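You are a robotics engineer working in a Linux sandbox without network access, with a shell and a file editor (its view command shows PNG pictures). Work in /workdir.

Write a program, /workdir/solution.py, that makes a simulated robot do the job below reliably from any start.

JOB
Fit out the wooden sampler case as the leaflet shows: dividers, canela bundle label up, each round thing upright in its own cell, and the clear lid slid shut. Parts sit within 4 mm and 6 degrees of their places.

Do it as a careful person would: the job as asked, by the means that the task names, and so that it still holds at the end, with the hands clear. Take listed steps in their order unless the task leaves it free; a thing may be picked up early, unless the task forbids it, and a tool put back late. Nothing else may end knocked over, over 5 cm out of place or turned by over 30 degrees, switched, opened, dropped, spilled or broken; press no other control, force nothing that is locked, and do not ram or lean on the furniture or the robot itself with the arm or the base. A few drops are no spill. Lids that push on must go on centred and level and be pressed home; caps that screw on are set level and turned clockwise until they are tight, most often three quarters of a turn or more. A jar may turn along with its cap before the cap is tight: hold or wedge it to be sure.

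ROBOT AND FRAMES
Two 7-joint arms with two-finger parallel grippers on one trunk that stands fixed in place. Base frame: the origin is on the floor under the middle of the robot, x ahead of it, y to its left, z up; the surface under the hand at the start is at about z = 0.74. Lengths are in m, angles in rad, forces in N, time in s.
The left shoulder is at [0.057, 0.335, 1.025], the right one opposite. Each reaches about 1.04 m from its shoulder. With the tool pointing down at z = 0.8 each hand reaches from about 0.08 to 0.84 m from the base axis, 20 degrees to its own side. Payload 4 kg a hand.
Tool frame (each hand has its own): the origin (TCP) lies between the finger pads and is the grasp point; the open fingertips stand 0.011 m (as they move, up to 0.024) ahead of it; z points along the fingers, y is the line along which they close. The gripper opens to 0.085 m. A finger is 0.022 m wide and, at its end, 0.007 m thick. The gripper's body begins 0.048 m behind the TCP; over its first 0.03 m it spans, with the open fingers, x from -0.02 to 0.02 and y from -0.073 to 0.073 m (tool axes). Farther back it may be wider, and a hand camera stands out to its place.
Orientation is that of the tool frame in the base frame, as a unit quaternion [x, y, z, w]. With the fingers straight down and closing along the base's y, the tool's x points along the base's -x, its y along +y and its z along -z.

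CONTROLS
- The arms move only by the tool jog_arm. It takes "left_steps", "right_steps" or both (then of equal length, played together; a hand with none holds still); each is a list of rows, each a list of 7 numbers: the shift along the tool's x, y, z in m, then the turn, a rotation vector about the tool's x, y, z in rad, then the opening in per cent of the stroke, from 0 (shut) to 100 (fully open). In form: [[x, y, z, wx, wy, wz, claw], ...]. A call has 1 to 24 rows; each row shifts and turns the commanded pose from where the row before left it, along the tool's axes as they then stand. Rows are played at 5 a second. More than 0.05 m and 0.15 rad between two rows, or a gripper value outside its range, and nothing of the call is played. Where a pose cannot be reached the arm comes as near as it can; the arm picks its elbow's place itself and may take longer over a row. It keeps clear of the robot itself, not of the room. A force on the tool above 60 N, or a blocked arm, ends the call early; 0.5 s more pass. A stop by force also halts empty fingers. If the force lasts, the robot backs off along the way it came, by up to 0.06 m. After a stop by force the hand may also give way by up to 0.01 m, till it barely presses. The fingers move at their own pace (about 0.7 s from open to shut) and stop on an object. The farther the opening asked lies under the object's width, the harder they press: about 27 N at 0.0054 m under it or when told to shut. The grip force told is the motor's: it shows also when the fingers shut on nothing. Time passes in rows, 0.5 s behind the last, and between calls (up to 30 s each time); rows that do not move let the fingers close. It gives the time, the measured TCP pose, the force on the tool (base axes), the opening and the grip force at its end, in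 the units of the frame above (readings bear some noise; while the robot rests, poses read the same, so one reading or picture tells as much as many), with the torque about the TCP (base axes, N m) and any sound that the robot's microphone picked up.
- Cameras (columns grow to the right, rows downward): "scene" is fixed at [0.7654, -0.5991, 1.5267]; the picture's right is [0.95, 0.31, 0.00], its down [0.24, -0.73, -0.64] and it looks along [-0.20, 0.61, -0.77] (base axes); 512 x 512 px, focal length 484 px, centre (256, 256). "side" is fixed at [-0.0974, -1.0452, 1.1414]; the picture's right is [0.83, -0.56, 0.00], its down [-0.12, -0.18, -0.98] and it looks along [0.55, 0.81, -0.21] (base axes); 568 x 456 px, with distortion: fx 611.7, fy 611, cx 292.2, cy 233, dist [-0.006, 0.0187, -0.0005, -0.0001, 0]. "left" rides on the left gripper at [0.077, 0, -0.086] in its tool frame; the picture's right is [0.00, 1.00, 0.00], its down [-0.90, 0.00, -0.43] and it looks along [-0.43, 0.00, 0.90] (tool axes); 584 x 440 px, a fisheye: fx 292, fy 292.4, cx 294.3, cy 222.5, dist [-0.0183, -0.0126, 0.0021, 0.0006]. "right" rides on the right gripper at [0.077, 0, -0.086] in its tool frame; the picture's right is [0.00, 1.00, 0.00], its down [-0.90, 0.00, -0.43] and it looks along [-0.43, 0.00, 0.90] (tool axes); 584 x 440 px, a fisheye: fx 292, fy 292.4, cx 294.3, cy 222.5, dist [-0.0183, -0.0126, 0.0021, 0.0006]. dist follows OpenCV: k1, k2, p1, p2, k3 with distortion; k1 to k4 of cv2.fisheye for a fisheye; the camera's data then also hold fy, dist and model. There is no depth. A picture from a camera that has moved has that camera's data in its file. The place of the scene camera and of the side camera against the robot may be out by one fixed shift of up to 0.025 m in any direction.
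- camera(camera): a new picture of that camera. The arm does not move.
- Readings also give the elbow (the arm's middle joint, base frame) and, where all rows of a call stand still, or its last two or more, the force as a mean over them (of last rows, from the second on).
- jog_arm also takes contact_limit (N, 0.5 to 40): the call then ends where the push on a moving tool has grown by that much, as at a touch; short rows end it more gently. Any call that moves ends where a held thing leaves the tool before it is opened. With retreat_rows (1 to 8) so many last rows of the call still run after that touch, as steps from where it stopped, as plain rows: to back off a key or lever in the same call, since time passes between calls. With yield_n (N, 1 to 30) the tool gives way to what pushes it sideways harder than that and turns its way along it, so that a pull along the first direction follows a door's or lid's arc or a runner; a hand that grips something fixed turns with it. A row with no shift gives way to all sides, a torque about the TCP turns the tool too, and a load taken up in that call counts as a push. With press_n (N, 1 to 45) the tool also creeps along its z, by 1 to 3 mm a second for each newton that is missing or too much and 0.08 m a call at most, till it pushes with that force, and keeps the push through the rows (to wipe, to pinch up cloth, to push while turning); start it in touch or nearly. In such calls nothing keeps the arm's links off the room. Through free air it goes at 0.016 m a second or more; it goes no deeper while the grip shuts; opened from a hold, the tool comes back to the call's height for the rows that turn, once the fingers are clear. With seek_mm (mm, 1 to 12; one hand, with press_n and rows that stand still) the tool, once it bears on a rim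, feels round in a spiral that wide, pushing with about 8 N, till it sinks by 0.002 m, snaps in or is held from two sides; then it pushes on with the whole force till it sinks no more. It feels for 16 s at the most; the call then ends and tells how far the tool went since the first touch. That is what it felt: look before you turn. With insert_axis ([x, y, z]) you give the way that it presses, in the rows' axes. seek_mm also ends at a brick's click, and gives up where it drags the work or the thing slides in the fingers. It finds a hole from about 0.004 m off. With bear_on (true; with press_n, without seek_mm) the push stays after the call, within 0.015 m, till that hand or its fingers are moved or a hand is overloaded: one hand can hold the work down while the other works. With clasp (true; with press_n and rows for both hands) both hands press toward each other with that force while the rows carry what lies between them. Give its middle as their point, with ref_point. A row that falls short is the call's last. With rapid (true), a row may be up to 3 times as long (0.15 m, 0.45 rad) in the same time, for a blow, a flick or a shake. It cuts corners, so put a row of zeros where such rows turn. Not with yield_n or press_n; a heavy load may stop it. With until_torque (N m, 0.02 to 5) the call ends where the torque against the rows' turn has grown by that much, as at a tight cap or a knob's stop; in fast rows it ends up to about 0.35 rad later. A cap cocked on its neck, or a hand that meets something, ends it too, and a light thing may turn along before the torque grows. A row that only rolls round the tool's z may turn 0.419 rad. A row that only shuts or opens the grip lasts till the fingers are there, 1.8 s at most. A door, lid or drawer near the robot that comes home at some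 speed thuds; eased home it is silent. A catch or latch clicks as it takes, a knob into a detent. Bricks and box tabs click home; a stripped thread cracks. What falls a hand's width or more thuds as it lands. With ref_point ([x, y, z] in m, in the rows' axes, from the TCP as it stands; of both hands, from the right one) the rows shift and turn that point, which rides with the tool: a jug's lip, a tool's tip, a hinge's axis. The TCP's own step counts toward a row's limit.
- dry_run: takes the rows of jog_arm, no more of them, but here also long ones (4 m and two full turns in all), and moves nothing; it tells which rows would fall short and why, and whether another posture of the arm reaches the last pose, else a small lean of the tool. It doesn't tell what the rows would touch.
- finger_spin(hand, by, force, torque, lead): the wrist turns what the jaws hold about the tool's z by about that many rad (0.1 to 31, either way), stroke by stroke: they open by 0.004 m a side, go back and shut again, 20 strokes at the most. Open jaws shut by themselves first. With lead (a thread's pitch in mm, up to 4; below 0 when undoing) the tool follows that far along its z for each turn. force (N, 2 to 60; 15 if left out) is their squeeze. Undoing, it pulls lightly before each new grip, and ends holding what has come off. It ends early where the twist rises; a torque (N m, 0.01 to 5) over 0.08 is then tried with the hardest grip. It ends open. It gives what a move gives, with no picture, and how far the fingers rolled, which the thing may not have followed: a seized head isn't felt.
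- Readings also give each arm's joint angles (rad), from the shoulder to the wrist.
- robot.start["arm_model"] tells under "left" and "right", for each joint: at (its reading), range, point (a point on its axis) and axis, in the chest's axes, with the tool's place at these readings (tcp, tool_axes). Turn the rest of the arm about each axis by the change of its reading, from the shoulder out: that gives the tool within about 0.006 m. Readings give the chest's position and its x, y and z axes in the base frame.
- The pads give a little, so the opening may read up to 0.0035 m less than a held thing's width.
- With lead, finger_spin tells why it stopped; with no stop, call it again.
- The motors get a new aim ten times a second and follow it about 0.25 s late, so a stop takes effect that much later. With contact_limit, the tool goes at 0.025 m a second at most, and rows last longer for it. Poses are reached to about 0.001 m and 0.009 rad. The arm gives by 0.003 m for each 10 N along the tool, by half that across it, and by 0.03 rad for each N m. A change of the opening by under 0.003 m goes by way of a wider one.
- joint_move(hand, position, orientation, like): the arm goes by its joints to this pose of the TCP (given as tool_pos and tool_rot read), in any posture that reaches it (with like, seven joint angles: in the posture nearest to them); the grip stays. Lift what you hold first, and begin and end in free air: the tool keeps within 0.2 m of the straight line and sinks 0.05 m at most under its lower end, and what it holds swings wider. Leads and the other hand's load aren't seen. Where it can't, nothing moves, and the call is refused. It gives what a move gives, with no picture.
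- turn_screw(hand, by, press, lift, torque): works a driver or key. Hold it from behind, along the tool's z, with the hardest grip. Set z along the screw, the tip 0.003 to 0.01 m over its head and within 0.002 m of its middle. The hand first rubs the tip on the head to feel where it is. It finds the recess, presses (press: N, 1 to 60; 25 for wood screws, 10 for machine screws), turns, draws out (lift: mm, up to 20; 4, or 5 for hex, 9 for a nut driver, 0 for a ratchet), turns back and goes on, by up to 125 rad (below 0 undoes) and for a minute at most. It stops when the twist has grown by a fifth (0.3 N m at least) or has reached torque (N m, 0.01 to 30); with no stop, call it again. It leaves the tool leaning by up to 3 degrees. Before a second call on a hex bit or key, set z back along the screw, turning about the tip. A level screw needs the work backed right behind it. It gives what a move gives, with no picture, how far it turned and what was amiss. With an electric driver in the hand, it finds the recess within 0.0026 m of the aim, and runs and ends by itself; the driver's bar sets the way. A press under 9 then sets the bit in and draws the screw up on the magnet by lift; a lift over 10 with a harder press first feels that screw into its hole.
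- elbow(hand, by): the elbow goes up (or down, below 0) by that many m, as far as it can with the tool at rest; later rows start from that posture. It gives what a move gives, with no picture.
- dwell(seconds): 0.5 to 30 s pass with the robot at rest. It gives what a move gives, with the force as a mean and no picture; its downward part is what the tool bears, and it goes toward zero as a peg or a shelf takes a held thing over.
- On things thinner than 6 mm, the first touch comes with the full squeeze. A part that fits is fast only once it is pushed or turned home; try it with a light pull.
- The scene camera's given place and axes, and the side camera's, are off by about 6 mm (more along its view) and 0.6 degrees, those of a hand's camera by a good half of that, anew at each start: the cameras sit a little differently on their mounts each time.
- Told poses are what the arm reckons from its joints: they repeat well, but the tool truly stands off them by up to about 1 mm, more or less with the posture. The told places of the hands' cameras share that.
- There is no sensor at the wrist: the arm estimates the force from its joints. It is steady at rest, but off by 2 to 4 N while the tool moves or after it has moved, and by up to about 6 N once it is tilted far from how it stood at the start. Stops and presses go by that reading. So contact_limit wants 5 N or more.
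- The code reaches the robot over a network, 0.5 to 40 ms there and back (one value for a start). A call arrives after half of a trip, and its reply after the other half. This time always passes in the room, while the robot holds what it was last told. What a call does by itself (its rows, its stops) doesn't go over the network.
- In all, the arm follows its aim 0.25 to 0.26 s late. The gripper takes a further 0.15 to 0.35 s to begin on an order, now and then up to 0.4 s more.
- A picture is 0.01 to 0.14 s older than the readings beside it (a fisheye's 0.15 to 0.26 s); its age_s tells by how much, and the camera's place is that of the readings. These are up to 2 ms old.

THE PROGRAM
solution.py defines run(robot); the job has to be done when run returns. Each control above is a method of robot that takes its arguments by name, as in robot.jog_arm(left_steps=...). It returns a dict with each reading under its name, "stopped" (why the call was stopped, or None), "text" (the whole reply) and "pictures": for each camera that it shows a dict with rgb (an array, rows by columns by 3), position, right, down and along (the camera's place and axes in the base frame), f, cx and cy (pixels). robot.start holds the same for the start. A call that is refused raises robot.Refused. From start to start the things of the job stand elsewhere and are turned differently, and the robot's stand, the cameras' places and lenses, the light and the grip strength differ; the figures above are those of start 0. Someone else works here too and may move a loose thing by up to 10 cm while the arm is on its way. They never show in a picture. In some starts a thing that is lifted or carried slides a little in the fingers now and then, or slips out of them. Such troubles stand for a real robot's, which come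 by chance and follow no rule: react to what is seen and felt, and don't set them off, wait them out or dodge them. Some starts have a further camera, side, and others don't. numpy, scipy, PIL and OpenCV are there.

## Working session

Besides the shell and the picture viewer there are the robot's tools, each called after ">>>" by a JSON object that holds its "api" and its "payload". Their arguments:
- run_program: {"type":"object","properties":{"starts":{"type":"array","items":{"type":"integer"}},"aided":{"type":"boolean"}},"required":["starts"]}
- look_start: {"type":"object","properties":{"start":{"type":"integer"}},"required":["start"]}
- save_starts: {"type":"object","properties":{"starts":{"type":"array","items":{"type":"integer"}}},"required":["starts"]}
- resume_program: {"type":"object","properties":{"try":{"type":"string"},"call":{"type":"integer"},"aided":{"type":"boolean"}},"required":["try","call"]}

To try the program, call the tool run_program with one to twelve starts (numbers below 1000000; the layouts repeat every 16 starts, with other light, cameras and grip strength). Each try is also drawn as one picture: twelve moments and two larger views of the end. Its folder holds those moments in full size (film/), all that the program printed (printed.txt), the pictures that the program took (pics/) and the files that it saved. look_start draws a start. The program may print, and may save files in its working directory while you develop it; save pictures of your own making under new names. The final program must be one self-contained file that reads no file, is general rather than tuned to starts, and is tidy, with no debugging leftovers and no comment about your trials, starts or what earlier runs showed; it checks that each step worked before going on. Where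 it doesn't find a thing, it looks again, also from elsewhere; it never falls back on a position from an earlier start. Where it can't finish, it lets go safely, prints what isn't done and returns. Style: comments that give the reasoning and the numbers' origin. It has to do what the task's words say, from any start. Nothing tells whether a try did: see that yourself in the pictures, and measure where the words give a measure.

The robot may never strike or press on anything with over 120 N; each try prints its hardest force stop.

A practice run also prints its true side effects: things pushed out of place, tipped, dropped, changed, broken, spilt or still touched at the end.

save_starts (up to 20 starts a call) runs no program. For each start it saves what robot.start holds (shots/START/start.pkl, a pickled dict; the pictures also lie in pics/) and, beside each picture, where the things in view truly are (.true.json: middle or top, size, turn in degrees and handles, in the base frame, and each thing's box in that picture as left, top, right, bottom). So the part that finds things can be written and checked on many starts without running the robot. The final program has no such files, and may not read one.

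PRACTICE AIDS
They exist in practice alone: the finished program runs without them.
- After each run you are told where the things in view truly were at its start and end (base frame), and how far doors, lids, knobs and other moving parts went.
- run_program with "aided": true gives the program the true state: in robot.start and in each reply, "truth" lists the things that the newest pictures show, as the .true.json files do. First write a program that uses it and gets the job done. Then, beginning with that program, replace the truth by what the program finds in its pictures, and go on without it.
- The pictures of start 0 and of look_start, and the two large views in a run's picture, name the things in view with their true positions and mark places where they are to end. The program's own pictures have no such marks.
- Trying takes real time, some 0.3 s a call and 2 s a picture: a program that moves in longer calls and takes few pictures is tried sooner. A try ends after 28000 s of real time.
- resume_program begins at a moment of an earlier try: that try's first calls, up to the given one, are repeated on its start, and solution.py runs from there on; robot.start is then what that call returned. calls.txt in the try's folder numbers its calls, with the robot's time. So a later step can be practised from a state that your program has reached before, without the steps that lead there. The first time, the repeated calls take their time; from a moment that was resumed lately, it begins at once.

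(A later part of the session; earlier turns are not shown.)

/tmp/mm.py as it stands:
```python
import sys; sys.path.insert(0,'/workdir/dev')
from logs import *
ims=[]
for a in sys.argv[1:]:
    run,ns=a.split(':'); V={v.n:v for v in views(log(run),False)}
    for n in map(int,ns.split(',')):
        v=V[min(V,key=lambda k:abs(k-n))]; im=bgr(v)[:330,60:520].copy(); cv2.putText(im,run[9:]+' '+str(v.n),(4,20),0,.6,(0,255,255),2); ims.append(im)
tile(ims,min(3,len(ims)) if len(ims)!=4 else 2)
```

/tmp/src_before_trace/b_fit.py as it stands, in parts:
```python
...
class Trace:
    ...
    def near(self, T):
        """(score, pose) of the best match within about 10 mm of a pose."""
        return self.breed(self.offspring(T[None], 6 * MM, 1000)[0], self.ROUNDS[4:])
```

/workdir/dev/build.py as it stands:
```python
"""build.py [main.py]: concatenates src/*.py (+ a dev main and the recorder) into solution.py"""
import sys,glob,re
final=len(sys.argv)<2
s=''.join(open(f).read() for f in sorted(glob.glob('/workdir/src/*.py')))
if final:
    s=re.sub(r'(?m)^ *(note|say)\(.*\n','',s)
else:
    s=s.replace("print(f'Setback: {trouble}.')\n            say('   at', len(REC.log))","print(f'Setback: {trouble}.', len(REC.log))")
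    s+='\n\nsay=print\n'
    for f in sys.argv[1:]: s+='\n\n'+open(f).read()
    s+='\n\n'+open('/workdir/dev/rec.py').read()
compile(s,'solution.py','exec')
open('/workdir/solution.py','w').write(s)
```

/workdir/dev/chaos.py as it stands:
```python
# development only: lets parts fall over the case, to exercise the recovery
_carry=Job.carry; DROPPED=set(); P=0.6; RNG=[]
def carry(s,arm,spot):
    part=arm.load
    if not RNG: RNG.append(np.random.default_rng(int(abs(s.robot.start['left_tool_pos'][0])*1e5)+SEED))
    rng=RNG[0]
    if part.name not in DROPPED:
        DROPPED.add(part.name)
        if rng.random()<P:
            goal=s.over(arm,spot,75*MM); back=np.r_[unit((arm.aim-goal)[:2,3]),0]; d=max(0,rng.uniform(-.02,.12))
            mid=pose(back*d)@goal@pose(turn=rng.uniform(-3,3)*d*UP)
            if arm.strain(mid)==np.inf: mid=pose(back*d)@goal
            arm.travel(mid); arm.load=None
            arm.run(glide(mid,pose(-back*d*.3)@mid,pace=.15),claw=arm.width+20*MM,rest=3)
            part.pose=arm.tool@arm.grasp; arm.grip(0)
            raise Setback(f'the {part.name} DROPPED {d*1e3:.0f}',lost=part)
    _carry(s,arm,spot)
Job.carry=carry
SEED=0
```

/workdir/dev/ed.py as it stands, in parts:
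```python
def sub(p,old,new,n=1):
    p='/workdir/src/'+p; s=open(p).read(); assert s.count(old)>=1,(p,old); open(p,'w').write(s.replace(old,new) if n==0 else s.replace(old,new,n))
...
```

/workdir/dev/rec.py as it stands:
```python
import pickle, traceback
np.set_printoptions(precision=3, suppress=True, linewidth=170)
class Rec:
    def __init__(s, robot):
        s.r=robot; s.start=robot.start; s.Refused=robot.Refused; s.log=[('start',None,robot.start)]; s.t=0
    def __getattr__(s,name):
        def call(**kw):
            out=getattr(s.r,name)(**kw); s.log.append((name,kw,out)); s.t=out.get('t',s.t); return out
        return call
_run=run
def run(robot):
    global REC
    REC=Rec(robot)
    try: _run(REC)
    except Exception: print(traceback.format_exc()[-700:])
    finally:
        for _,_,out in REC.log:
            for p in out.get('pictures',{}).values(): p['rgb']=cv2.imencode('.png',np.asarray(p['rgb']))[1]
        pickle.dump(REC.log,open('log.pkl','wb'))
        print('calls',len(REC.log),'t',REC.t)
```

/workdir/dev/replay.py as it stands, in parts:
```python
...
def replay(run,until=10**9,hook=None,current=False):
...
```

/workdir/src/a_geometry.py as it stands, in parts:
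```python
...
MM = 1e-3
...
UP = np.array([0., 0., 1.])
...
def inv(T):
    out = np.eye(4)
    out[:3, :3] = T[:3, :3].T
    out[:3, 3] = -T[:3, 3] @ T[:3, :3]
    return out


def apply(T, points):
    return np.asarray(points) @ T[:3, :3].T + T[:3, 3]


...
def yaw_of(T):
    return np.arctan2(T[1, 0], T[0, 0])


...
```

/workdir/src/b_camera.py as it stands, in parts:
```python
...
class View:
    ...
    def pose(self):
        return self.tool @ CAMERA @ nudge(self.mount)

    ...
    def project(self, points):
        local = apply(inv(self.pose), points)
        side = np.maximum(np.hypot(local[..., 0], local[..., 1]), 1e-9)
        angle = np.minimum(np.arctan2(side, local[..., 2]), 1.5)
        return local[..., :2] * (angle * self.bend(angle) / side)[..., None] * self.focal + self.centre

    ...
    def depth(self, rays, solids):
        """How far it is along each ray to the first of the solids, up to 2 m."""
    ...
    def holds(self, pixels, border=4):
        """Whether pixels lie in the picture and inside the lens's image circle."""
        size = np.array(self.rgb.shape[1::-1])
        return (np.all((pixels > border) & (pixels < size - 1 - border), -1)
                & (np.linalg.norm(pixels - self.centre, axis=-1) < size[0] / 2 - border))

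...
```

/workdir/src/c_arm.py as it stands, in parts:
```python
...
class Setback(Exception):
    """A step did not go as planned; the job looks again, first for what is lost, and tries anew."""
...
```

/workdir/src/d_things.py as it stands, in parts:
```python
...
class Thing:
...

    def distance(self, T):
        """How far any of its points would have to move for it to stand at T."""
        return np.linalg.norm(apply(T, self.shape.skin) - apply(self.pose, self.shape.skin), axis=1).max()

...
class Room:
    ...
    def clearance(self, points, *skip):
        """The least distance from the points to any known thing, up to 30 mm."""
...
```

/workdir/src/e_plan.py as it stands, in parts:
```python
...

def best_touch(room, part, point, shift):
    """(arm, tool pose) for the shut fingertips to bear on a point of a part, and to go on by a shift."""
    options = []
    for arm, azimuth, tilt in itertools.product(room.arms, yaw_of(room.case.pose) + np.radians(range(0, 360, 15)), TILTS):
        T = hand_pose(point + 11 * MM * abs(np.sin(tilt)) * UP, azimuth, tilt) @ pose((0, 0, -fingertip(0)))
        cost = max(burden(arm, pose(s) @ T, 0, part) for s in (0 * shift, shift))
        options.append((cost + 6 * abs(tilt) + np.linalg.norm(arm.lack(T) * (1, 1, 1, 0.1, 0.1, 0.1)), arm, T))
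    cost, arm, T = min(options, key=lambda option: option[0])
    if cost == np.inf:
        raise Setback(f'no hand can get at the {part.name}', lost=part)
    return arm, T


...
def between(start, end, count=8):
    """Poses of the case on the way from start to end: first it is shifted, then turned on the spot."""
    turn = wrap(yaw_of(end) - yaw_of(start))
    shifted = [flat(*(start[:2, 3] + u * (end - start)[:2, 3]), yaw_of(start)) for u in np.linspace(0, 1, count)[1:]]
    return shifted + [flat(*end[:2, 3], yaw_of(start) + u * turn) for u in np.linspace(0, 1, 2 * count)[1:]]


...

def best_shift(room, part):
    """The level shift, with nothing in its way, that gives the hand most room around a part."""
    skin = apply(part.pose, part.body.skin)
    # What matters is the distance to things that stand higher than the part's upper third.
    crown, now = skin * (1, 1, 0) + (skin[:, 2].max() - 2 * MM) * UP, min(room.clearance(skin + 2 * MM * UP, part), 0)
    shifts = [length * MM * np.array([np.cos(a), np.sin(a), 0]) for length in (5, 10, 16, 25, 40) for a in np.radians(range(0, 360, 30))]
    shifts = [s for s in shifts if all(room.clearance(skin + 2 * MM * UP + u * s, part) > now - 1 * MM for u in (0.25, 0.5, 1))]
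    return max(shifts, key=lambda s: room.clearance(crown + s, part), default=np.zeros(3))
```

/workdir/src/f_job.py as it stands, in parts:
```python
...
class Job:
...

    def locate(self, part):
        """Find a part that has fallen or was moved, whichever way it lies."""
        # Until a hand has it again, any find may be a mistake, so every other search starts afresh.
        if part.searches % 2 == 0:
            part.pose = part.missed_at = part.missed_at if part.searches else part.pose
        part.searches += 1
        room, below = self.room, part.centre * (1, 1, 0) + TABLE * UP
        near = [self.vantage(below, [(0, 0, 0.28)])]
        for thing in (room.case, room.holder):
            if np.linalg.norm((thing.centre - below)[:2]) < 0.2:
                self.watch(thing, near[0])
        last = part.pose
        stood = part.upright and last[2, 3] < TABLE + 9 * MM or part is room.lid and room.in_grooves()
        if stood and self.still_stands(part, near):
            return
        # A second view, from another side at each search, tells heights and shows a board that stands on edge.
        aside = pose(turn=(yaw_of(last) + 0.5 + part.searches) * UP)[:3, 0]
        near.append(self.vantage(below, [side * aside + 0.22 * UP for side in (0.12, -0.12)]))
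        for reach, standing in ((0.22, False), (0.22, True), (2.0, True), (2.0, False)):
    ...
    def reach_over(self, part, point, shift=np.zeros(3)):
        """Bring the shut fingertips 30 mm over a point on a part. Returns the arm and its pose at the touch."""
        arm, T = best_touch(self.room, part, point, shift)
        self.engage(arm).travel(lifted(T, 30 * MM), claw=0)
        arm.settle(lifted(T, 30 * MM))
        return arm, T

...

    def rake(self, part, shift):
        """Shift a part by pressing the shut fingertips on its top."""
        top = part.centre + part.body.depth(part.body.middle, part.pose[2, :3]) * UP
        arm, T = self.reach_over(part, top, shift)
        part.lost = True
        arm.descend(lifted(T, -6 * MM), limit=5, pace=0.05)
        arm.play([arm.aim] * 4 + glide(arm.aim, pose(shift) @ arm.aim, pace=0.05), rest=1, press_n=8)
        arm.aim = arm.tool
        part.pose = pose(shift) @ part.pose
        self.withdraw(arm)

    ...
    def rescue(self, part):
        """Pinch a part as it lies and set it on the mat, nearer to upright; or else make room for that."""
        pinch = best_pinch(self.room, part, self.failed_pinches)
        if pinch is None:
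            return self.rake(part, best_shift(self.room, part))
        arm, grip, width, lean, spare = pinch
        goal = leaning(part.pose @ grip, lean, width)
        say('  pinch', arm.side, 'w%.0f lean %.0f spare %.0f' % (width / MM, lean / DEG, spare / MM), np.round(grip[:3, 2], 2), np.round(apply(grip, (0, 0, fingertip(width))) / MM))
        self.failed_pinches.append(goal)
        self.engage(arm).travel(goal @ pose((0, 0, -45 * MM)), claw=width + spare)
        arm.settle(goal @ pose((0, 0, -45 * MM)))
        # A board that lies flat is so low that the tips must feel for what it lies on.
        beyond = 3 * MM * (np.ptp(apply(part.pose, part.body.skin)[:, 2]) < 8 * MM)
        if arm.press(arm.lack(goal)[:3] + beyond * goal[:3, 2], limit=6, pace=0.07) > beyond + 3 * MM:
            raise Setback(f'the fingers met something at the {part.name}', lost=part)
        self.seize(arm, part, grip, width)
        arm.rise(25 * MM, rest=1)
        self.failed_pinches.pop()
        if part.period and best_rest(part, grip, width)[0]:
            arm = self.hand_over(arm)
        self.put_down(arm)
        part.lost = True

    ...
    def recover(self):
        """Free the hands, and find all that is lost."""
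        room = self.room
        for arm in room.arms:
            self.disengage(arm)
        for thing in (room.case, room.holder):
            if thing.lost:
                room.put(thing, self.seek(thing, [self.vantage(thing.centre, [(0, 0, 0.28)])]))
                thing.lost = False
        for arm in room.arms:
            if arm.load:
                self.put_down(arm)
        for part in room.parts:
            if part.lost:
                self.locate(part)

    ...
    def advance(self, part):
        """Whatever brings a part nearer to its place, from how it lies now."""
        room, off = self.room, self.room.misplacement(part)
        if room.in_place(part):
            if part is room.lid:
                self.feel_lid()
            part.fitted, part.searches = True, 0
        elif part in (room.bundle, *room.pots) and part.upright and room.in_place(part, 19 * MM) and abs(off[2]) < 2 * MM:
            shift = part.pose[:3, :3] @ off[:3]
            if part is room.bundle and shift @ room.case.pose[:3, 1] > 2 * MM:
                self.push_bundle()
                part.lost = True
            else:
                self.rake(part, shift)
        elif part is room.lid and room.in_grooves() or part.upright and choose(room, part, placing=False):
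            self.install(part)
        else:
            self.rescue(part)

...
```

>>> {"api": "run_program", "payload": {"starts": [134,136,135,138,139,140], "aided": true}}

```text
start 134: the program ran to its end; ended at 939 s after 381 calls; force stops 0; side effects: none; picture: runs/028_start134/film.png
truly, at the start (base frame, m): wooden sampler case middle [0.72, -0.024, 0.768], turned -94.0 degrees; plain long divider middle [0.722, 0.254, 0.76], turned -92.0 degrees; slotted long divider middle [0.686, 0.255, 0.76], turned -92.0 degrees; short divider middle [0.65, 0.256, 0.76], turned -92.0 degrees; short divider middle [0.614, 0.257, 0.76], turned -92.0 degrees; copal resin tin middle [0.549, -0.036, 0.756], turned 174.0 degrees; mirra resin tin middle [0.5, 0.264, 0.756], turned 63.0 degrees; rosa resin tin middle [0.513, 0.197, 0.756], turned 1.0 degrees; champa cone tub middle [0.867, 0.286, 0.758], turned -158.0 degrees; clay cone burner middle [0.617, 0.149, 0.755], turned 77.0 degrees; pino cone tub middle [0.546, 0.037, 0.758], turned -123.0 degrees; canela bar bundle middle [0.758, -0.331, 0.757], turned -33.0 degrees; clear sliding lid middle [0.557, -0.26, 0.749], turned -169.0 degrees; divider holder middle [0.668, 0.255, 0.748], turned -92.0 degrees
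truly, at the end (base frame, m): wooden sampler case middle [0.6, 0.002, 0.768], turned -94.0 degrees; plain long divider middle [0.636, -0.001, 0.758], turned -94.0 degrees; slotted long divider middle [0.579, 0.003, 0.758], turned -94.0 degrees; short divider middle [0.626, 0.114, 0.742], turned -4.0 degrees; short divider middle [0.613, 0.257, 0.76], turned -92.0 degrees; copal resin tin middle [0.698, -0.186, 0.756], turned 174.0 degrees; mirra resin tin middle [0.5, 0.264, 0.756], turned 63.0 degrees; rosa resin tin middle [0.513, 0.197, 0.756], turned 1.0 degrees; champa cone tub middle [0.867, 0.286, 0.758], turned -158.0 degrees; clay cone burner middle [0.617, 0.149, 0.755], turned 77.0 degrees; pino cone tub middle [0.599, 0.364, 0.758], turned -124.0 degrees; canela bar bundle middle [0.658, -0.004, 0.763], turned -4.0 degrees; clear sliding lid middle [0.557, -0.26, 0.749], turned -169.0 degrees; rosa bar bundle middle [0.563, -0.737, 0.753], turned -90.0 degrees; divider holder middle [0.667, 0.256, 0.748], turned -92.0 degrees; pino bar bundle middle [0.563, -0.803, 0.753], turned -90.0 degrees
ck: no hand can get at the left short divider. 196
  205 located  left short d  err[ -0.1   0.0   0.7] yaw    1 tilt 90/90
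Setback: no hand can get at the left short divider. 206
  215 located  left short d  err[  0.1  -0.0   0.3] yaw   -1 tilt 90/90
Setback: no hand can get at the left short divider. 216
  225 located  left short d  err[ -0.5   0.0   0.2] yaw    0 tilt 90/90
Setback: no hand can get at the left short divider. 226
  235 located  left short d  err[ -0.5  -0.0   0.6] yaw   -0 tilt 90/90
Setback: no hand can get at the left short divider. 236
  245 located  left short d  err[ -0.0   0.0   0.4] yaw    1 tilt 90/90
Setback: no hand can get at the left short divider. 246
  256 located  left short d  err[ -0.2   0.0   0.4] yaw   -1 tilt 90/90
Setback: no hand can get at the left short divider. 257
  266 located  left short d  err[ -0.3   0.0   0.8] yaw   -0 tilt 90/90
Setback: no hand can get at the left short divider. 267
  276 located  left short d  err[ -0.0  -1.8   0.0] yaw    0 tilt 90/81
Setback: no hand can get at the left short divider. 277
  286 located  left short d  err[ -0.0   0.0   0.8] yaw    0 tilt 90/90
Setback: no hand can get at the left short divider. 287
  296 located  left short d  err[ -0.0  -0.0   1.1] yaw   -0 tilt 90/90
Setback: no hand can get at the left short divider. 297
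  306 located  left short d  err[ -0.3  -0.0   0.4] yaw    0 tilt 90/90
Setback: no hand can get at the left short divider. 307
  317 located  left short d  err[ -0.6  -3.1   0.5] yaw    0 tilt 90/80
Setback: no hand can get at the left short divider. 318
  328 located  left short d  err[ -0.1  -0.0  -0.6] yaw    0 tilt 90/90
Setback: no hand can get at the left short divider. 329
  338 located  left short d  err[ -0.2   0.0   1.1] yaw   -1 tilt 90/90
Setback: no hand can get at the left short divider. 339
  348 located  left short d  err[ -0.4  -0.0   0.2] yaw    0 tilt 90/90
Setback: no hand can get at the left short divider. 349
  359 located  left short d  err[  0.7   3.5   0.8] yaw    1 tilt 90/78
Setback: no hand can get at the left short divider. 360
  369 located  left short d  err[ -0.2  -0.0   0.2] yaw   -0 tilt 90/90
Setback: no hand can get at the left short divider. 370
  379 located  left short d  err[ -0.3   3.5   1.3] yaw   -0 tilt 90/80
Setback: no hand can get at the left short divider. 380
Not in place: left short divider, right short divider, copal tin, mirra tin, rosa tin, champa tub, clay burner, pino tub, lid.
calls 382 t 938.8

start 136: the program ran to its end; ended at 960 s after 492 calls; force stops 0; side effects: none; picture: runs/028_start136/film.png
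truly, at the start (base frame, m): wooden sampler case middle [0.661, 0.054, 0.768], turned -14.0 degrees; plain long divider middle [0.731, 0.345, 0.76], turned -84.0 degrees; slotted long divider middle [0.695, 0.342, 0.76], turned -84.0 degrees; short divider middle [0.659, 0.338, 0.76], turned -84.0 degrees; short divider middle [0.623, 0.334, 0.76], turned -84.0 degrees; copal resin tin middle [0.532, 0.3, 0.756], turned 63.0 degrees; mirra resin tin middle [0.493, 0.196, 0.756], turned 141.0 degrees; rosa resin tin middle [0.636, 0.5, 0.756], turned 150.0 degrees; champa cone tub middle [0.471, 0.077, 0.758], turned 88.0 degrees; clay cone burner middle [0.563, 0.23, 0.755], turned 118.0 degrees; pino cone tub middle [0.739, 0.198, 0.758], turned 0.0 degrees; canela bar bundle middle [0.796, -0.246, 0.757], turned -177.0 degrees; clear sliding lid middle [0.596, -0.229, 0.749], turned 131.0 degrees; divider holder middle [0.677, 0.34, 0.748], turned -84.0 degrees
truly, at the end (base frame, m): wooden sampler case middle [0.602, 0.031, 0.768], turned -13.0 degrees; plain long divider middle [0.61, 0.068, 0.758], turned -13.0 degrees; slotted long divider middle [0.598, 0.012, 0.758], turned -13.0 degrees; short divider middle [0.567, 0.019, 0.758], turned 77.0 degrees; short divider middle [0.629, 0.005, 0.758], turned 77.0 degrees; copal resin tin middle [0.543, 0.053, 0.762], turned 52.0 degrees; mirra resin tin middle [0.604, 0.04, 0.762], turned 135.0 degrees; rosa resin tin middle [0.666, 0.027, 0.762], turned 70.0 degrees; champa cone tub middle [0.531, -0.002, 0.764], turned -39.0 degrees; clay cone burner middle [0.591, -0.015, 0.761], turned 62.0 degrees; pino cone tub middle [0.653, -0.03, 0.764], turned -52.0 degrees; canela bar bundle middle [0.614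, 0.088, 0.763], turned 77.0 degrees; clear sliding lid middle [0.6, 0.027, 0.795], turned -13.0 degrees; rosa bar bundle middle [0.563, -0.687, 0.753], turned -90.0 degrees; pino bar bundle middle [0.563, -0.753, 0.753], turned -90.0 degrees; divider holder middle [0.677, 0.34, 0.748], turned -84.0 degrees
case [[0.72, 0.99], [0.75, 1.0]]
canela bundle 12.8 site [  0.6    0.03 -13.97]
Setback: the canela bundle DROPPED 18. 52
   61 located  canela bundl  err[  1.2  -0.5   0.0] yaw    0 tilt 0/0
Setback: the left short divider DROPPED 49. 143
  152 located  left short d  err[ -0.6   0.6   0.8] yaw    0 tilt 33/34
  pinch right w4 lean 0 spare 16 [ 0.57  0.   -0.82] [27.  0.  9.]
Setback: the right short divider DROPPED 110. 197
  205 located  right short   err[  0.3  -0.0   0.8] yaw    0 tilt 90/90
  pinch left w24 lean 0 spare 16 [-0.  1.  0.] [25.  1. 12.]
Setback: the mirra tin DROPPED 74. 287
  295 located  mirra tin     err[ -0.2  -0.1  -0.2] yaw   32 tilt 2/2
  pinch left w38 lean 0 spare 16 [-0.   -0.01 -1.  ] [-0. -0. 10.]
Setback: the pino tub DROPPED 0. 386
  395 located  pino tub      err[  0.5   0.5   0.5] yaw   15 tilt 0/0
Setback: the lid DROPPED 45. 410
  418 located  lid           err[  0.4   0.7   2.1] yaw    0 tilt 4/4
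  pinch right w15 lean 0 spare 16 [-0.07  0.   -1.  ] [-25.   0.   6.]
Setback: the pino tub is not in its place. 438
The case is fitted out and shut.
calls 493 t 960.3

start 135: the program ran to its end; ended at 1058 s after 539 calls; force stops 0; side effects: none; picture: runs/028_start135/film.png
truly, at the start (base frame, m): wooden sampler case middle [0.545, 0.013, 0.768], turned -90.0 degrees; plain long divider middle [0.552, 0.307, 0.76], turned -84.0 degrees; slotted long divider middle [0.516, 0.303, 0.76], turned -84.0 degrees; short divider middle [0.48, 0.299, 0.76], turned -84.0 degrees; short divider middle [0.445, 0.295, 0.76], turned -84.0 degrees; copal resin tin middle [0.362, -0.132, 0.756], turned -39.0 degrees; mirra resin tin middle [0.602, 0.194, 0.756], turned 81.0 degrees; rosa resin tin middle [0.4, 0.059, 0.756], turned 62.0 degrees; champa cone tub middle [0.527, 0.163, 0.758], turned 95.0 degrees; clay cone burner middle [0.394, 0.128, 0.755], turned -72.0 degrees; pino cone tub middle [0.327, 0.186, 0.758], turned 129.0 degrees; canela bar bundle middle [0.512, -0.146, 0.757], turned -86.0 degrees; clear sliding lid middle [0.518, -0.338, 0.749], turned 178.0 degrees; divider holder middle [0.498, 0.301, 0.748], turned -84.0 degrees; leaflet middle [0.784, 0.013, 0.873], turned -90.0 degrees
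truly, at the end (base frame, m): wooden sampler case middle [0.545, 0.016, 0.768], turned -90.0 degrees; plain long divider middle [0.582, 0.016, 0.758], turned 90.0 degrees; slotted long divider middle [0.525, 0.017, 0.758], turned -90.0 degrees; short divider middle [0.524, 0.048, 0.758], turned 0.0 degrees; short divider middle [0.525, -0.015, 0.758], turned 0.0 degrees; copal resin tin middle [0.553, 0.078, 0.762], turned -15.0 degrees; mirra resin tin middle [0.551, 0.017, 0.762], turned 126.0 degrees; rosa resin tin middle [0.553, -0.046, 0.762], turned -96.0 degrees; champa cone tub middle [0.497, 0.079, 0.764], turned 27.0 degrees; clay cone burner middle [0.496, 0.016, 0.761], turned -74.0 degrees; pino cone tub middle [0.498, -0.046, 0.764], turned 56.0 degrees; canela bar bundle middle [0.603, 0.017, 0.763], turned 0.0 degrees; clear sliding lid middle [0.54, 0.016, 0.795], turned -90.0 degrees; divider holder middle [0.498, 0.301, 0.748], turned -83.0 degrees; rosa bar bundle middle [0.413, -0.737, 0.753], turned -90.0 degrees; pino bar bundle middle [0.413, -0.803, 0.753], turned -90.0 degrees
case [[0.52, 0.68], [0.87, 0.97]]
Setback: the canela bundle DROPPED 107. 43
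   51 located  canela bundl  err[  0.4  -0.2  -1.1] yaw    0 tilt 18/19
  pinch left w29 lean 0 spare 16 [-0.32  0.   -0.95] [23.  0. 12.]
Setback: the plain long divider DROPPED 87. 113
  121 located  plain long d  err[  1.9  -0.6  -0.3] yaw   -0 tilt 94/83
  pinch right w24 lean 0 spare 16 [-0.13 -0.99  0.  ] [-25.  -1.  12.]
    == plain long d off [0.4 0.8 0. ] tilt 180 t 358
Setback: the rosa tin DROPPED 65. 300
  308 located  rosa tin      err[  0.1  -0.1   1.0] yaw    0 tilt 90/90
  pinch left w33 lean 0 spare 16 [-0.98 -0.19  0.  ] [10.  2. 16.]
  330 located  rosa tin      err[  0.2  -0.1   0.1] yaw    0 tilt 90/90
  pinch right w38 lean 0 spare 16 [-0.84 -0.22 -0.5 ] [-4. -1. 17.]
Setback: the champa tub DROPPED 120. 380
  388 located  champa tub    err[ -0.2   0.5   0.5] yaw  -20 tilt 0/0
Setback: the pino tub DROPPED 118. 432
  441 located  pino tub      err[  0.2  -0.1   0.5] yaw   12 tilt 0/0
Setback: the lid DROPPED 95. 473
  480 located  lid           err[ -2.2   2.7   8.8] yaw    1 tilt 0/7
  pinch right w15 lean 0 spare 16 [-0.  0. -1.] [-25.   0.   6.]
The case is fitted out and shut.
calls 539 t 1058.1

start 138: the program ran to its end; ended at 303 s after 157 calls; force stops 0; side effects: none; picture: runs/028_start138/film.png
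truly, at the start (base frame, m): wooden sampler case middle [0.635, 0.075, 0.768], turned -178.0 degrees; plain long divider middle [0.732, 0.348, 0.76], turned -91.0 degrees; slotted long divider middle [0.696, 0.348, 0.76], turned -91.0 degrees; short divider middle [0.66, 0.349, 0.76], turned -91.0 degrees; short divider middle [0.624, 0.35, 0.76], turned -91.0 degrees; copal resin tin middle [0.474, 0.229, 0.756], turned -40.0 degrees; mirra resin tin middle [0.593, 0.219, 0.756], turned 106.0 degrees; rosa resin tin middle [0.442, 0.401, 0.756], turned -142.0 degrees; champa cone tub middle [0.722, 0.515, 0.758], turned 128.0 degrees; clay cone burner middle [0.474, 0.564, 0.755], turned 56.0 degrees; pino cone tub middle [0.552, 0.466, 0.758], turned -88.0 degrees; canela bar bundle middle [0.694, -0.153, 0.757], turned -18.0 degrees; clear sliding lid middle [0.504, -0.156, 0.749], turned -92.0 degrees; divider holder middle [0.678, 0.349, 0.748], turned -91.0 degrees
truly, at the end (base frame, m): wooden sampler case middle [0.635, 0.075, 0.768], turned -178.0 degrees; plain long divider middle [0.5, 0.313, 0.752], turned 160.0 degrees; slotted long divider middle [0.696, 0.348, 0.76], turned -91.0 degrees; short divider middle [0.66, 0.349, 0.76], turned -91.0 degrees; short divider middle [0.624, 0.35, 0.76], turned -91.0 degrees; copal resin tin middle [0.474, 0.229, 0.756], turned -40.0 degrees; mirra resin tin middle [0.593, 0.219, 0.756], turned 106.0 degrees; rosa resin tin middle [0.442, 0.401, 0.756], turned -142.0 degrees; champa cone tub middle [0.722, 0.515, 0.758], turned 128.0 degrees; clay cone burner middle [0.474, 0.564, 0.755], turned 56.0 degrees; pino cone tub middle [0.552, 0.466, 0.758], turned -88.0 degrees; canela bar bundle middle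 [0.639, 0.017, 0.763], turned -88.0 degrees; clear sliding lid middle [0.504, -0.156, 0.749], turned -92.0 degrees; rosa bar bundle middle [0.513, -0.637, 0.753], turned -90.0 degrees; pino bar bundle middle [0.513, -0.703, 0.753], turned -90.0 degrees; copal bar bundle middle [0.513, -0.769, 0.753], turned -90.0 degrees
case [[0.74, 1.0], [0.85, 1.0]]
Setback: the canela bundle DROPPED 12. 40
   49 located  canela bundl  err[ -0.3   0.4   0.0] yaw   -1 tilt 0/0
Setback: the plain long divider DROPPED 88. 68
   75 located  plain long d  err[ -0.8  -0.3  -0.4] yaw    0 tilt 4/3
  pinch left w4 lean 0 spare 16 [ 0.05  0.   -1.  ] [25.  0.  6.]
Setback: the divider holder is not where it was. 89
Setback: the divider holder is not where it was. 93
Setback: the divider holder is not where it was. 97
Setback: the divider holder is not where it was. 101
Setback: the divider holder is not where it was. 105
Setback: the divider holder is not where it was. 109
Setback: the divider holder is not where it was. 113
Setback: the divider holder is not where it was. 117
Setback: the divider holder is not where it was. 121
Setback: the divider holder is not where it was. 125
Setback: the divider holder is not where it was. 129
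Setback: the divider holder is not where it was. 133
Setback: the divider holder is not where it was. 137
Setback: the divider holder is not where it was. 141
Setback: the divider holder is not where it was. 145
Setback: the divider holder is not where it was. 149
Setback: the divider holder is not where it was. 153
Setback: the divider holder is not where it was. 157
Not in place: plain long divider, slotted long divider, left short divider, right short divider, copal tin, mirra tin, rosa tin, champa tub, clay burner, pino tub, lid.
calls 158 t 303.2

start 139: the program ran to its end; ended at 1478 s after 685 calls; force stops 0; side effects: none; picture: runs/028_start139/film.png
truly, at the start (base frame, m): wooden sampler case middle [0.66, 0.043, 0.768], turned -180.0 degrees; plain long divider middle [0.721, 0.266, 0.76], turned -104.0 degrees; slotted long divider middle [0.686, 0.275, 0.76], turned -104.0 degrees; short divider middle [0.651, 0.284, 0.76], turned -104.0 degrees; short divider middle [0.616, 0.293, 0.76], turned -104.0 degrees; copal resin tin middle [0.451, 0.424, 0.756], turned 127.0 degrees; mirra resin tin middle [0.424, 0.262, 0.756], turned -127.0 degrees; rosa resin tin middle [0.568, 0.469, 0.756], turned 96.0 degrees; champa cone tub middle [0.467, -0.002, 0.758], turned 85.0 degrees; clay cone burner middle [0.423, 0.34, 0.755], turned 8.0 degrees; pino cone tub middle [0.536, 0.199, 0.758], turned -76.0 degrees; canela bar bundle middle [0.7, -0.319, 0.757], turned 157.0 degrees; clear sliding lid middle [0.492, -0.227, 0.749], turned 88.0 degrees; divider holder middle [0.669, 0.279, 0.748], turned -104.0 degrees; leaflet middle [0.884, 0.013, 0.873], turned -90.0 degrees
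truly, at the end (base frame, m): wooden sampler case middle [0.656, 0.041, 0.768], turned -180.0 degrees; plain long divider middle [0.656, 0.004, 0.758], turned -180.0 degrees; slotted long divider middle [0.656, 0.061, 0.758], turned -180.0 degrees; short divider middle [0.688, 0.061, 0.758], turned 90.0 degrees; short divider middle [0.624, 0.061, 0.758], turned -90.0 degrees; copal resin tin middle [0.719, 0.032, 0.762], turned 87.0 degrees; mirra resin tin middle [0.655, 0.033, 0.762], turned -169.0 degrees; rosa resin tin middle [0.593, 0.031, 0.762], turned -140.0 degrees; champa cone tub middle [0.719, 0.088, 0.764], turned 79.0 degrees; clay cone burner middle [0.656, 0.089, 0.761], turned -30.0 degrees; pino cone tub middle [0.594, 0.088, 0.764], turned -97.0 degrees; canela bar bundle middle [0.655, -0.017, 0.763], turned 90.0 degrees; clear sliding lid middle [0.655, 0.045, 0.795], turned -180.0 degrees; rosa bar bundle middle [0.513, -0.737, 0.753], turned -90.0 degrees; pino bar bundle middle [0.513, -0.803, 0.753], turned -90.0 degrees; divider holder middle [0.668, 0.28, 0.748], turned -104.0 degrees
case [[0.74, 1.0], [0.76, 1.0]]
Setback: the canela bundle DROPPED 30. 40
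   48 located  canela bundl  err[  3.6  -0.5  -0.1] yaw   22 tilt 90/90
   64 located  canela bundl  err[  0.5  -0.5  -0.6] yaw   25 tilt 90/90
   80 located  canela bundl  err[  2.6  -0.5  -0.6] yaw   25 tilt 90/90
  pinch right w34 lean -12 spare 8 [0.5  0.87 0.  ] [75. -2. 17.]
Setback: the canela bundle is not in the fingers. 87
   97 located  canela bundl  err[  3.2  -0.5  -1.2] yaw   24 tilt 90/90
  pinch right w34 lean 0 spare 4 [0. 1. 0.] [-25.  -2.  17.]
Setback: the slotted long divider DROPPED 39. 186
  195 located  slotted long  err[ -0.7  -0.0   1.0] yaw   -0 tilt 90/90
  pinch left w24 lean 0 spare 16 [-0.  1.  0.] [-25.   1.  12.]
Setback: the right short divider has slipped out. 271
  279 located  right short   err[ -0.2  -0.0   1.0] yaw   -0 tilt 90/90
  pinch left w24 lean 0 spare 16 [0. 1. 0.] [25.  1. 12.]
Setback: the mirra tin DROPPED 1. 363
  372 located  mirra tin     err[  1.1  -0.5   0.5] yaw  -12 tilt 0/0
Setback: the rosa tin has slipped out. 382
  392 located  rosa tin      err[ -0.3   0.7   0.5] yaw  -39 tilt 0/0
Setback: the champa tub DROPPED 59. 421
  431 located  champa tub    err[  0.1   0.1   0.9] yaw    1 tilt 90/90
  pinch left w36 lean 0 spare 8 [-0.26 -0.97 -0.  ] [ 1.  5. 19.]
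  453 located  champa tub    err[ -0.5  -0.2  -1.1] yaw    1 tilt 90/90
  pinch left w36 lean 0 spare 16 [ 0.22 -0.84 -0.5 ] [ 1. -5. 19.]
Setback: the clay burner DROPPED 79. 497
  505 located  clay burner   err[  0.3   1.3   0.0] yaw  -37 tilt 0/0
Setback: the lid DROPPED 78. 558
  565 located  lid           err[ -0.3   1.1  -9.8] yaw   -0 tilt 0/7
  pinch left w15 lean 0 spare 16 [-0.01  0.   -1.  ] [25.  0.  6.]
Setback: the lid is not in both grooves. 630
The case is fitted out and shut.
calls 686 t 1477.7

start 140: the program ran to its end; ended at 1632 s after 710 calls; force stops 0; side effects: none; picture: runs/028_start140/film.png
truly, at the start (base frame, m): wooden sampler case middle [0.613, -0.014, 0.768], turned 93.0 degrees; plain long divider middle [0.643, 0.303, 0.76], turned -89.0 degrees; slotted long divider middle [0.607, 0.302, 0.76], turned -89.0 degrees; short divider middle [0.571, 0.302, 0.76], turned -89.0 degrees; short divider middle [0.535, 0.302, 0.76], turned -89.0 degrees; copal resin tin middle [0.435, 0.315, 0.756], turned -47.0 degrees; mirra resin tin middle [0.523, 0.405, 0.756], turned 116.0 degrees; rosa resin tin middle [0.423, -0.008, 0.756], turned -33.0 degrees; champa cone tub middle [0.606, 0.158, 0.758], turned -71.0 degrees; clay cone burner middle [0.499, 0.188, 0.755], turned 15.0 degrees; pino cone tub middle [0.357, 0.107, 0.758], turned -45.0 degrees; canela bar bundle middle [0.653, -0.304, 0.757], turned -17.0 degrees; clear sliding lid middle [0.481, -0.32, 0.749], turned -70.0 degrees; divider holder middle [0.589, 0.302, 0.748], turned -89.0 degrees; leaflet middle [0.834, 0.013, 0.873], turned -90.0 degrees
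truly, at the end (base frame, m): wooden sampler case middle [0.575, -0.012, 0.768], turned 3.0 degrees; plain long divider middle [0.573, 0.025, 0.758], turned 3.0 degrees; slotted long divider middle [0.576, -0.032, 0.758], turned -177.0 degrees; short divider middle [0.545, -0.034, 0.758], turned -88.0 degrees; short divider middle [0.608, -0.03, 0.758], turned -87.0 degrees; copal resin tin middle [0.511, -0.007, 0.762], turned -41.0 degrees; mirra resin tin middle [0.575, -0.004, 0.762], turned -17.0 degrees; rosa resin tin middle [0.638, 0.002, 0.762], turned -129.0 degrees; champa cone tub middle [0.517, -0.065, 0.764], turned -152.0 degrees; clay cone burner middle [0.578, -0.059, 0.761], turned -86.0 degrees; pino cone tub middle [0.64, -0.055, 0.764], turned -153.0 degrees; canela bar bundle middle [0.571, 0.046, 0.763], turned -87.0 degrees; clear sliding lid middle [0.575, -0.017, 0.795], turned 3.0 degrees; rosa bar bundle middle [0.463, -0.737, 0.753], turned -90.0 degrees; divider holder middle [0.588, 0.302, 0.748], turned -89.0 degrees; pino bar bundle middle [0.463, -0.803, 0.753], turned -90.0 degrees
8
  pinch right w24 lean 0 spare 16 [-0.03 -1.    0.  ] [-25.  -1.  12.]
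Setback: the plain long divider is not in the fingers. 178
Setback: the right arm stopped: stopped in row 3 (right hand): the held thing left the tool; the commanded pose is now the measured one. 179
  189 located  plain long d  err[ -1.2  -0.9   0.2] yaw    0 tilt 100/81
  pinch right w24 lean 0 spare 16 [0.04 1.   0.  ] [25.  1. 12.]
Setback: the plain long divider is not in the fingers. 196
  205 located  plain long d  err[  0.3   0.6   0.2] yaw   -0 tilt 101/78
  pinch right w24 lean 0 spare 16 [-0.03 -1.    0.  ] [-0. -1. 12.]
Setback: the plain long divider is not in the fingers. 211
Setback: the right arm stopped: stopped in row 3 (right hand): the held thing left the tool; the commanded pose is now the measured one. 212
  221 located  plain long d  err[  0.1  -0.5   0.2] yaw    0 tilt 102/75
  pinch right w24 lean 0 spare 16 [0.05 1.   0.  ] [25.  1. 12.]
    == plain long d off [-0.3 -0.1  0. ] tilt 180 t 667
Setback: the slotted long divider DROPPED 84. 283
  291 located  slotted long  err[ -0.4  -0.2   0.0] yaw    0 tilt 101/101
  pinch right w24 lean 0 spare 16 [ 0.09 -1.    0.  ] [25. -1. 12.]
Setback: the copal tin DROPPED 19. 392
  401 located  copal tin     err[  0.0   0.3   0.0] yaw   -0 tilt 90/90
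  pinch right w38 lean 0 spare 4 [-0.97 -0.26 -0.  ] [ 6.  2. 17.]
Setback: the copal tin is not in the fingers. 405
  415 located  copal tin     err[  0.0  -0.0   0.0] yaw   -1 tilt 90/90
  pinch right w38 lean 0 spare 4 [-0.97 -0.26 -0.  ] [ 6.  2. 17.]
Setback: the copal tin is not in the fingers. 420
  430 located  copal tin     err[ -0.2   0.8   0.6] yaw   -0 tilt 90/90
  444 located  copal tin     err[ -0.0   0.6   0.4] yaw   -1 tilt 90/90
  pinch right w38 lean 0 spare 8 [-0.97 -0.26 -0.  ] [ 6.  2. 17.]
  467 located  copal tin     err[  0.1  -0.0   0.4] yaw   -0 tilt 90/90
  pinch right w38 lean 0 spare 16 [-0.84 -0.22 -0.5 ] [-4. -1. 17.]
Setback: the mirra tin DROPPED 6. 511
  519 located  mirra tin     err[ -0.5  -0.1   0.5] yaw  -30 tilt 0/0
Setback: the champa tub DROPPED 0. 554
  564 located  champa tub    err[  0.1   0.0   0.5] yaw   11 tilt 0/0
    == champa tub   off [ 3.1 -0.9 -0.5] tilt 0 t 1364
lid None site [ 0.57 -0.01  2.46]
Setback: the lid DROPPED 115. 641
  650 located  lid           err[  0.6   1.6   2.2] yaw   -0 tilt 25/27
  pinch right w15 lean 0 spare 16 [ 0.03  0.   -1.  ] [-25.   0.   6.]
The case is fitted out and shut.
calls 711 t 1631.6
```

```bash
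cd /workdir/dev; sed -n 1,60p replay.py; grep -n "holder" ../runs/028_start138/notes.txt | head -20; python3 /tmp/mm.py 028_start138:88,90,92 028_start134:186,190,195
```

```text
"""Feeds a logged try's replies to the code that ran it (or to the present source)."""
from logs import *
class End(BaseException): pass
class Replay:
    class Refused(Exception): pass
    def __init__(s,L,until=10**9): s.L=L; s.start=L[0][2]; s.log=L[:1]; s.until=until; s.t=0
    def __getattr__(s,name):
        def call(**kw):
            i=len(s.log)
            if i>=len(s.L) or i>s.until: raise End('end of log')
            if s.L[i][0]!=name: raise End(f'diverged at {i}: {name} vs {s.L[i][0]}')
            s.log.append(s.L[i]); return s.L[i][2]
        return call
def replay(run,until=10**9,hook=None,current=False):
    import os
    d=glob.glob(f'/workdir/runs/{run}*')[0]; os.chdir('/tmp')
    if current: g=lib('/workdir/dev/notes.py'); g['_run']=g['run']
    else: g={'__name__':'sol'}; exec(compile(open(d+'/solution.py').read(),d+'/solution.py','exec'),g)
    g['REC']=r=Replay(log(d),until)
    if hook: hook(g)
    try: g['_run'](r)
    except End as e: print(e)
    except g["Setback"] as e: print("Setback",e)
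    return g
21: 88 SETBACK the divider holder is not where it was
23: 92 SETBACK the divider holder is not where it was
25: 96 SETBACK the divider holder is not where it was
27:100 SETBACK the divider holder is not where it was
29:104 SETBACK the divider holder is not where it was
31:108 SETBACK the divider holder is not where it was
33:112 SETBACK the divider holder is not where it was
35:116 SETBACK the divider holder is not where it was
37:120 SETBACK the divider holder is not where it was
39:124 SETBACK the divider holder is not where it was
41:128 SETBACK the divider holder is not where it was
43:132 SETBACK the divider holder is not where it was
45:136 SETBACK the divider holder is not where it was
47:140 SETBACK the divider holder is not where it was
49:144 SETBACK the divider holder is not where it was
51:148 SETBACK the divider holder is not where it was
53:152 SETBACK the divider holder is not where it was
55:156 SETBACK the divider holder is not where it was
```

View /tmp/m.png

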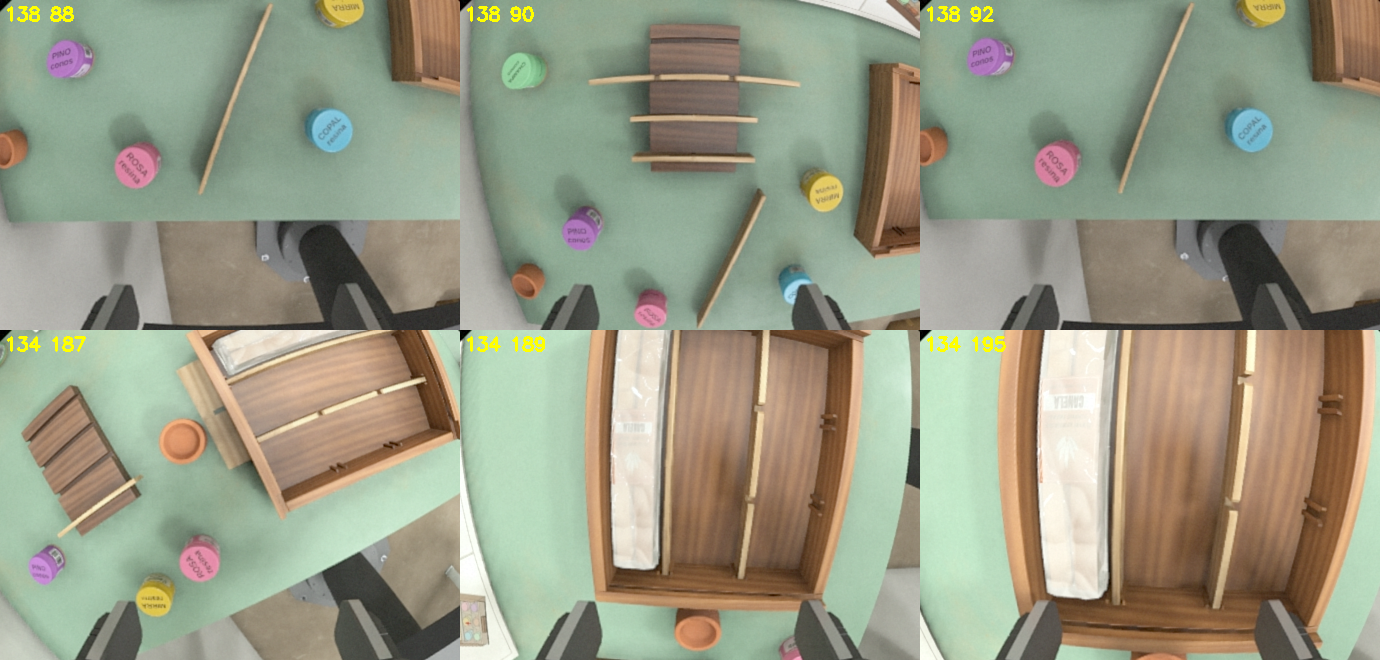

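```bash
cd /workdir/dev; cat > /tmp/e5.py <<'EOF'
import sys; sys.path.insert(0,'/workdir/dev')
from ed import *
sub('e_plan.py','''def best_touch(room, part, point, shift):
    """(arm, tool pose) for the shut fingertips to bear on a point of a part, and to go on by a shift."""
''','''def best_touch(room, part, point, shift):
    """(arm, tool pose) for the shut fingertips to bear on a point of a part and go on by a shift, or None."""
''')
sub('e_plan.py','''    if cost == np.inf:
        raise Setback(f'no hand can get at the {part.name}', lost=part)
    return arm, T
''','''    return (arm, T) if cost < np.inf else None
''')
between('e_plan.py','def best_shift(room, part):',None,'''def best_rake(room, part):
    """(point on a part's top, level shift) that gives the hand most room around it, with nothing in the way."""
    skin = apply(part.pose, part.body.skin)
    now = min(room.clearance(skin + 2 * MM * UP, part), 0)
    shifts = [length * MM * np.array([np.cos(a), np.sin(a), 0]) for length in (5, 10, 16, 25, 40)
              for a in yaw_of(part.pose) + np.radians(range(0, 360, 30))]
    shifts = [s for s in shifts if all(room.clearance(skin + 2 * MM * UP + u * s, part) > now - 1 * MM for u in (0.25, 0.5, 1))]
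    # What matters is the distance to things as high as the part; room at one end of it is a gain too.
    crown = skin * (1, 1, 0) + (skin[:, 2].max() - 2 * MM) * UP
    sections = np.array_split(crown[part.body.skin[:, 0].argsort()], 4 if part.period else 1)
    shifts.sort(key=lambda s: -sum(room.clearance(section + s, part) for section in sections))
    size = np.ptp(part.body.skin, axis=0) * bool(part.period)
    points = [part.top(size * (x, 0, z)) for x in (0, 0.35, -0.35) for z in (0, 0.25, -0.25)]
    for shift in shifts[:12]:
        point = max(points, key=lambda p: min(room.clearance(p + np.array([0 * shift, shift]) + 8 * MM * UP, part), 20 * MM))
        if best_touch(room, part, point, shift):
            return point, shift
    raise Setback(f'no hand can get at the {part.name}', lost=part)
''')
sub('d_things.py','''    def distance(self, T):
        """How far any''','''    def top(self, offset=0):
        """The point of its surface above its middle, or above a point at an offset from there."""
        inner = self.body.middle + offset
        return apply(self.pose, inner) + self.body.depth(inner, self.pose[2, :3]) * UP

    def distance(self, T):
        """How far any''')
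sub('f_job.py','''        arm, T = best_touch(self.room, part, point, shift)
''','''        touch = best_touch(self.room, part, point, shift)
        if touch is None:
            raise Setback(f'no hand can get at the {part.name}', lost=part)
        arm, T = touch
''')
sub('f_job.py','''    def rake(self, part, shift):
        """Shift a part by pressing the shut fingertips on its top."""
        top = part.centre + part.body.depth(part.body.middle, part.pose[2, :3]) * UP
        arm, T = self.reach_over(part, top, shift)
''','''    def rake(self, part, point, shift):
        """Shift a part by pressing the shut fingertips on a point of its top."""
        arm, T = self.reach_over(part, point, shift)
''')
sub('f_job.py','''self.rake(part, best_shift(self.room, part))''','''self.rake(part, *best_rake(self.room, part))''')
sub('f_job.py','''self.rake(part, shift)''','''self.rake(part, part.top(), shift)''')
sub('f_job.py','''    def locate(self, part):
        """Find a part that has fallen or was moved, whichever way it lies."""
''','''    def locate(self, part, unsure):
        """Find a part that has fallen or was moved, whichever way it lies; `unsure` things may have moved too."""
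''')
sub('f_job.py','''        for thing in (room.case, room.holder):
            if np.linalg.norm((thing.centre - below)[:2]) < 0.2:
''','''        for thing in unsure:
            if np.linalg.norm((thing.centre - below)[:2]) < 0.2 and near[0].holds(near[0].project(thing.centre)):
''')
sub('f_job.py','''        for thing in (room.case, room.holder):
            if thing.lost:
''','''        unsure = [thing for thing in (room.case, room.holder) if not thing.lost]
        for thing in (room.case, room.holder):
            if thing.lost:
''')
sub('f_job.py','''self.locate(part)''','''self.locate(part, unsure)''')
EOF
python3 /tmp/e5.py; grep -n "def holds" -A4 ../src/b_camera.py; grep -n "def project" -A14 ../src/b_camera.py; grep -n "locate\|rake\|best_shift" notes.py chaos.py | head; cat > /tmp/t_rake.py <<'EOF'
import sys; sys.path.insert(0,'/workdir/dev')
from replay import *
import io,contextlib,time
run=sys.argv[1]; limit=int(sys.argv[2])
n=lib('/workdir/dev/notes.py')
def hook(g):
    b0=g['best_shift']
    def bs(room,part):
        s=b0(room,part)
        type(part).top=n['Thing'].top
        t0=time.time()
        try: p,s2=n['best_rake'](room,part); r=(np.round(apply(np.linalg.inv(part.pose),p)*1e3),np.round(s2*1e3))
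        except n['Setback'] as e: r=e
        print(len(g['REC'].log),part.name,'old',np.round(s*1e3),'new',r,'%.1fs'%(time.time()-t0),file=sys.stderr)
        return s
    g['best_shift']=bs
with contextlib.redirect_stdout(io.StringIO()): replay(run,until=limit,hook=hook)
EOF
timeout 500 python3 /tmp/t_rake.py 028_start134 200 & timeout 500 python3 /tmp/t_rake.py 028_start139 82; wait
```

```text
83:    def holds(self, pixels, border=4):
84-        """Whether pixels lie in the picture and inside the lens's image circle."""
85-        size = np.array(self.rgb.shape[1::-1])
86-        return (np.all((pixels > border) & (pixels < size - 1 - border), -1)
87-                & (np.linalg.norm(pixels - self.centre, axis=-1) < size[0] / 2 - border))
58:    def project(self, points):
59-        local = apply(inv(self.pose), points)
60-        side = np.maximum(np.hypot(local[..., 0], local[..., 1]), 1e-9)
61-        angle = np.minimum(np.arctan2(side, local[..., 2]), 1.5)
62-        return local[..., :2] * (angle * self.bend(angle) / side)[..., None] * self.focal + self.centre
63-
64-    def rays(self, pixels):
65-        q = (pixels - self.centre) / self.focal
66-        angle = bent = np.maximum(np.linalg.norm(q, axis=-1, keepdims=True), 1e-9)
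67-        for _ in range(6):
68-            angle = bent / self.bend(angle)
69-        return np.concatenate([q * np.sin(angle) / bent, np.cos(angle)], -1) @ self.pose[:3, :3].T
70-
71-    def on_plane(self, rays, z):
72-        return self.eye + rays * (z - self.eye[2]) / np.minimum(rays[..., 2:], -1e-3)
notes.py:21:    if what=='located': print(' ',line[:26],line[line.find('err'):] if ts else 'tilt %.0f'%(np.arccos(np.clip(T[2,2],-1,1))/DEG))49 canela bundle old [-4.  2.  0.] new (array([ -0., -15.,  17.]), array([-1., 40.,  0.])) 0.8s
196 left short divider old [25.  0.  0.] new (array([-38.,   2.,  18.]), array([40., -3.,  0.])) 0.5s
65 canela bundle old [3. 4. 0.] new (array([ -0., -15.,  17.]), array([-0., 16.,  0.])) 0.5s
```

```bash
cd /workdir/dev; python3 build.py notes.py chaos.py
```

```text
(no output)
```

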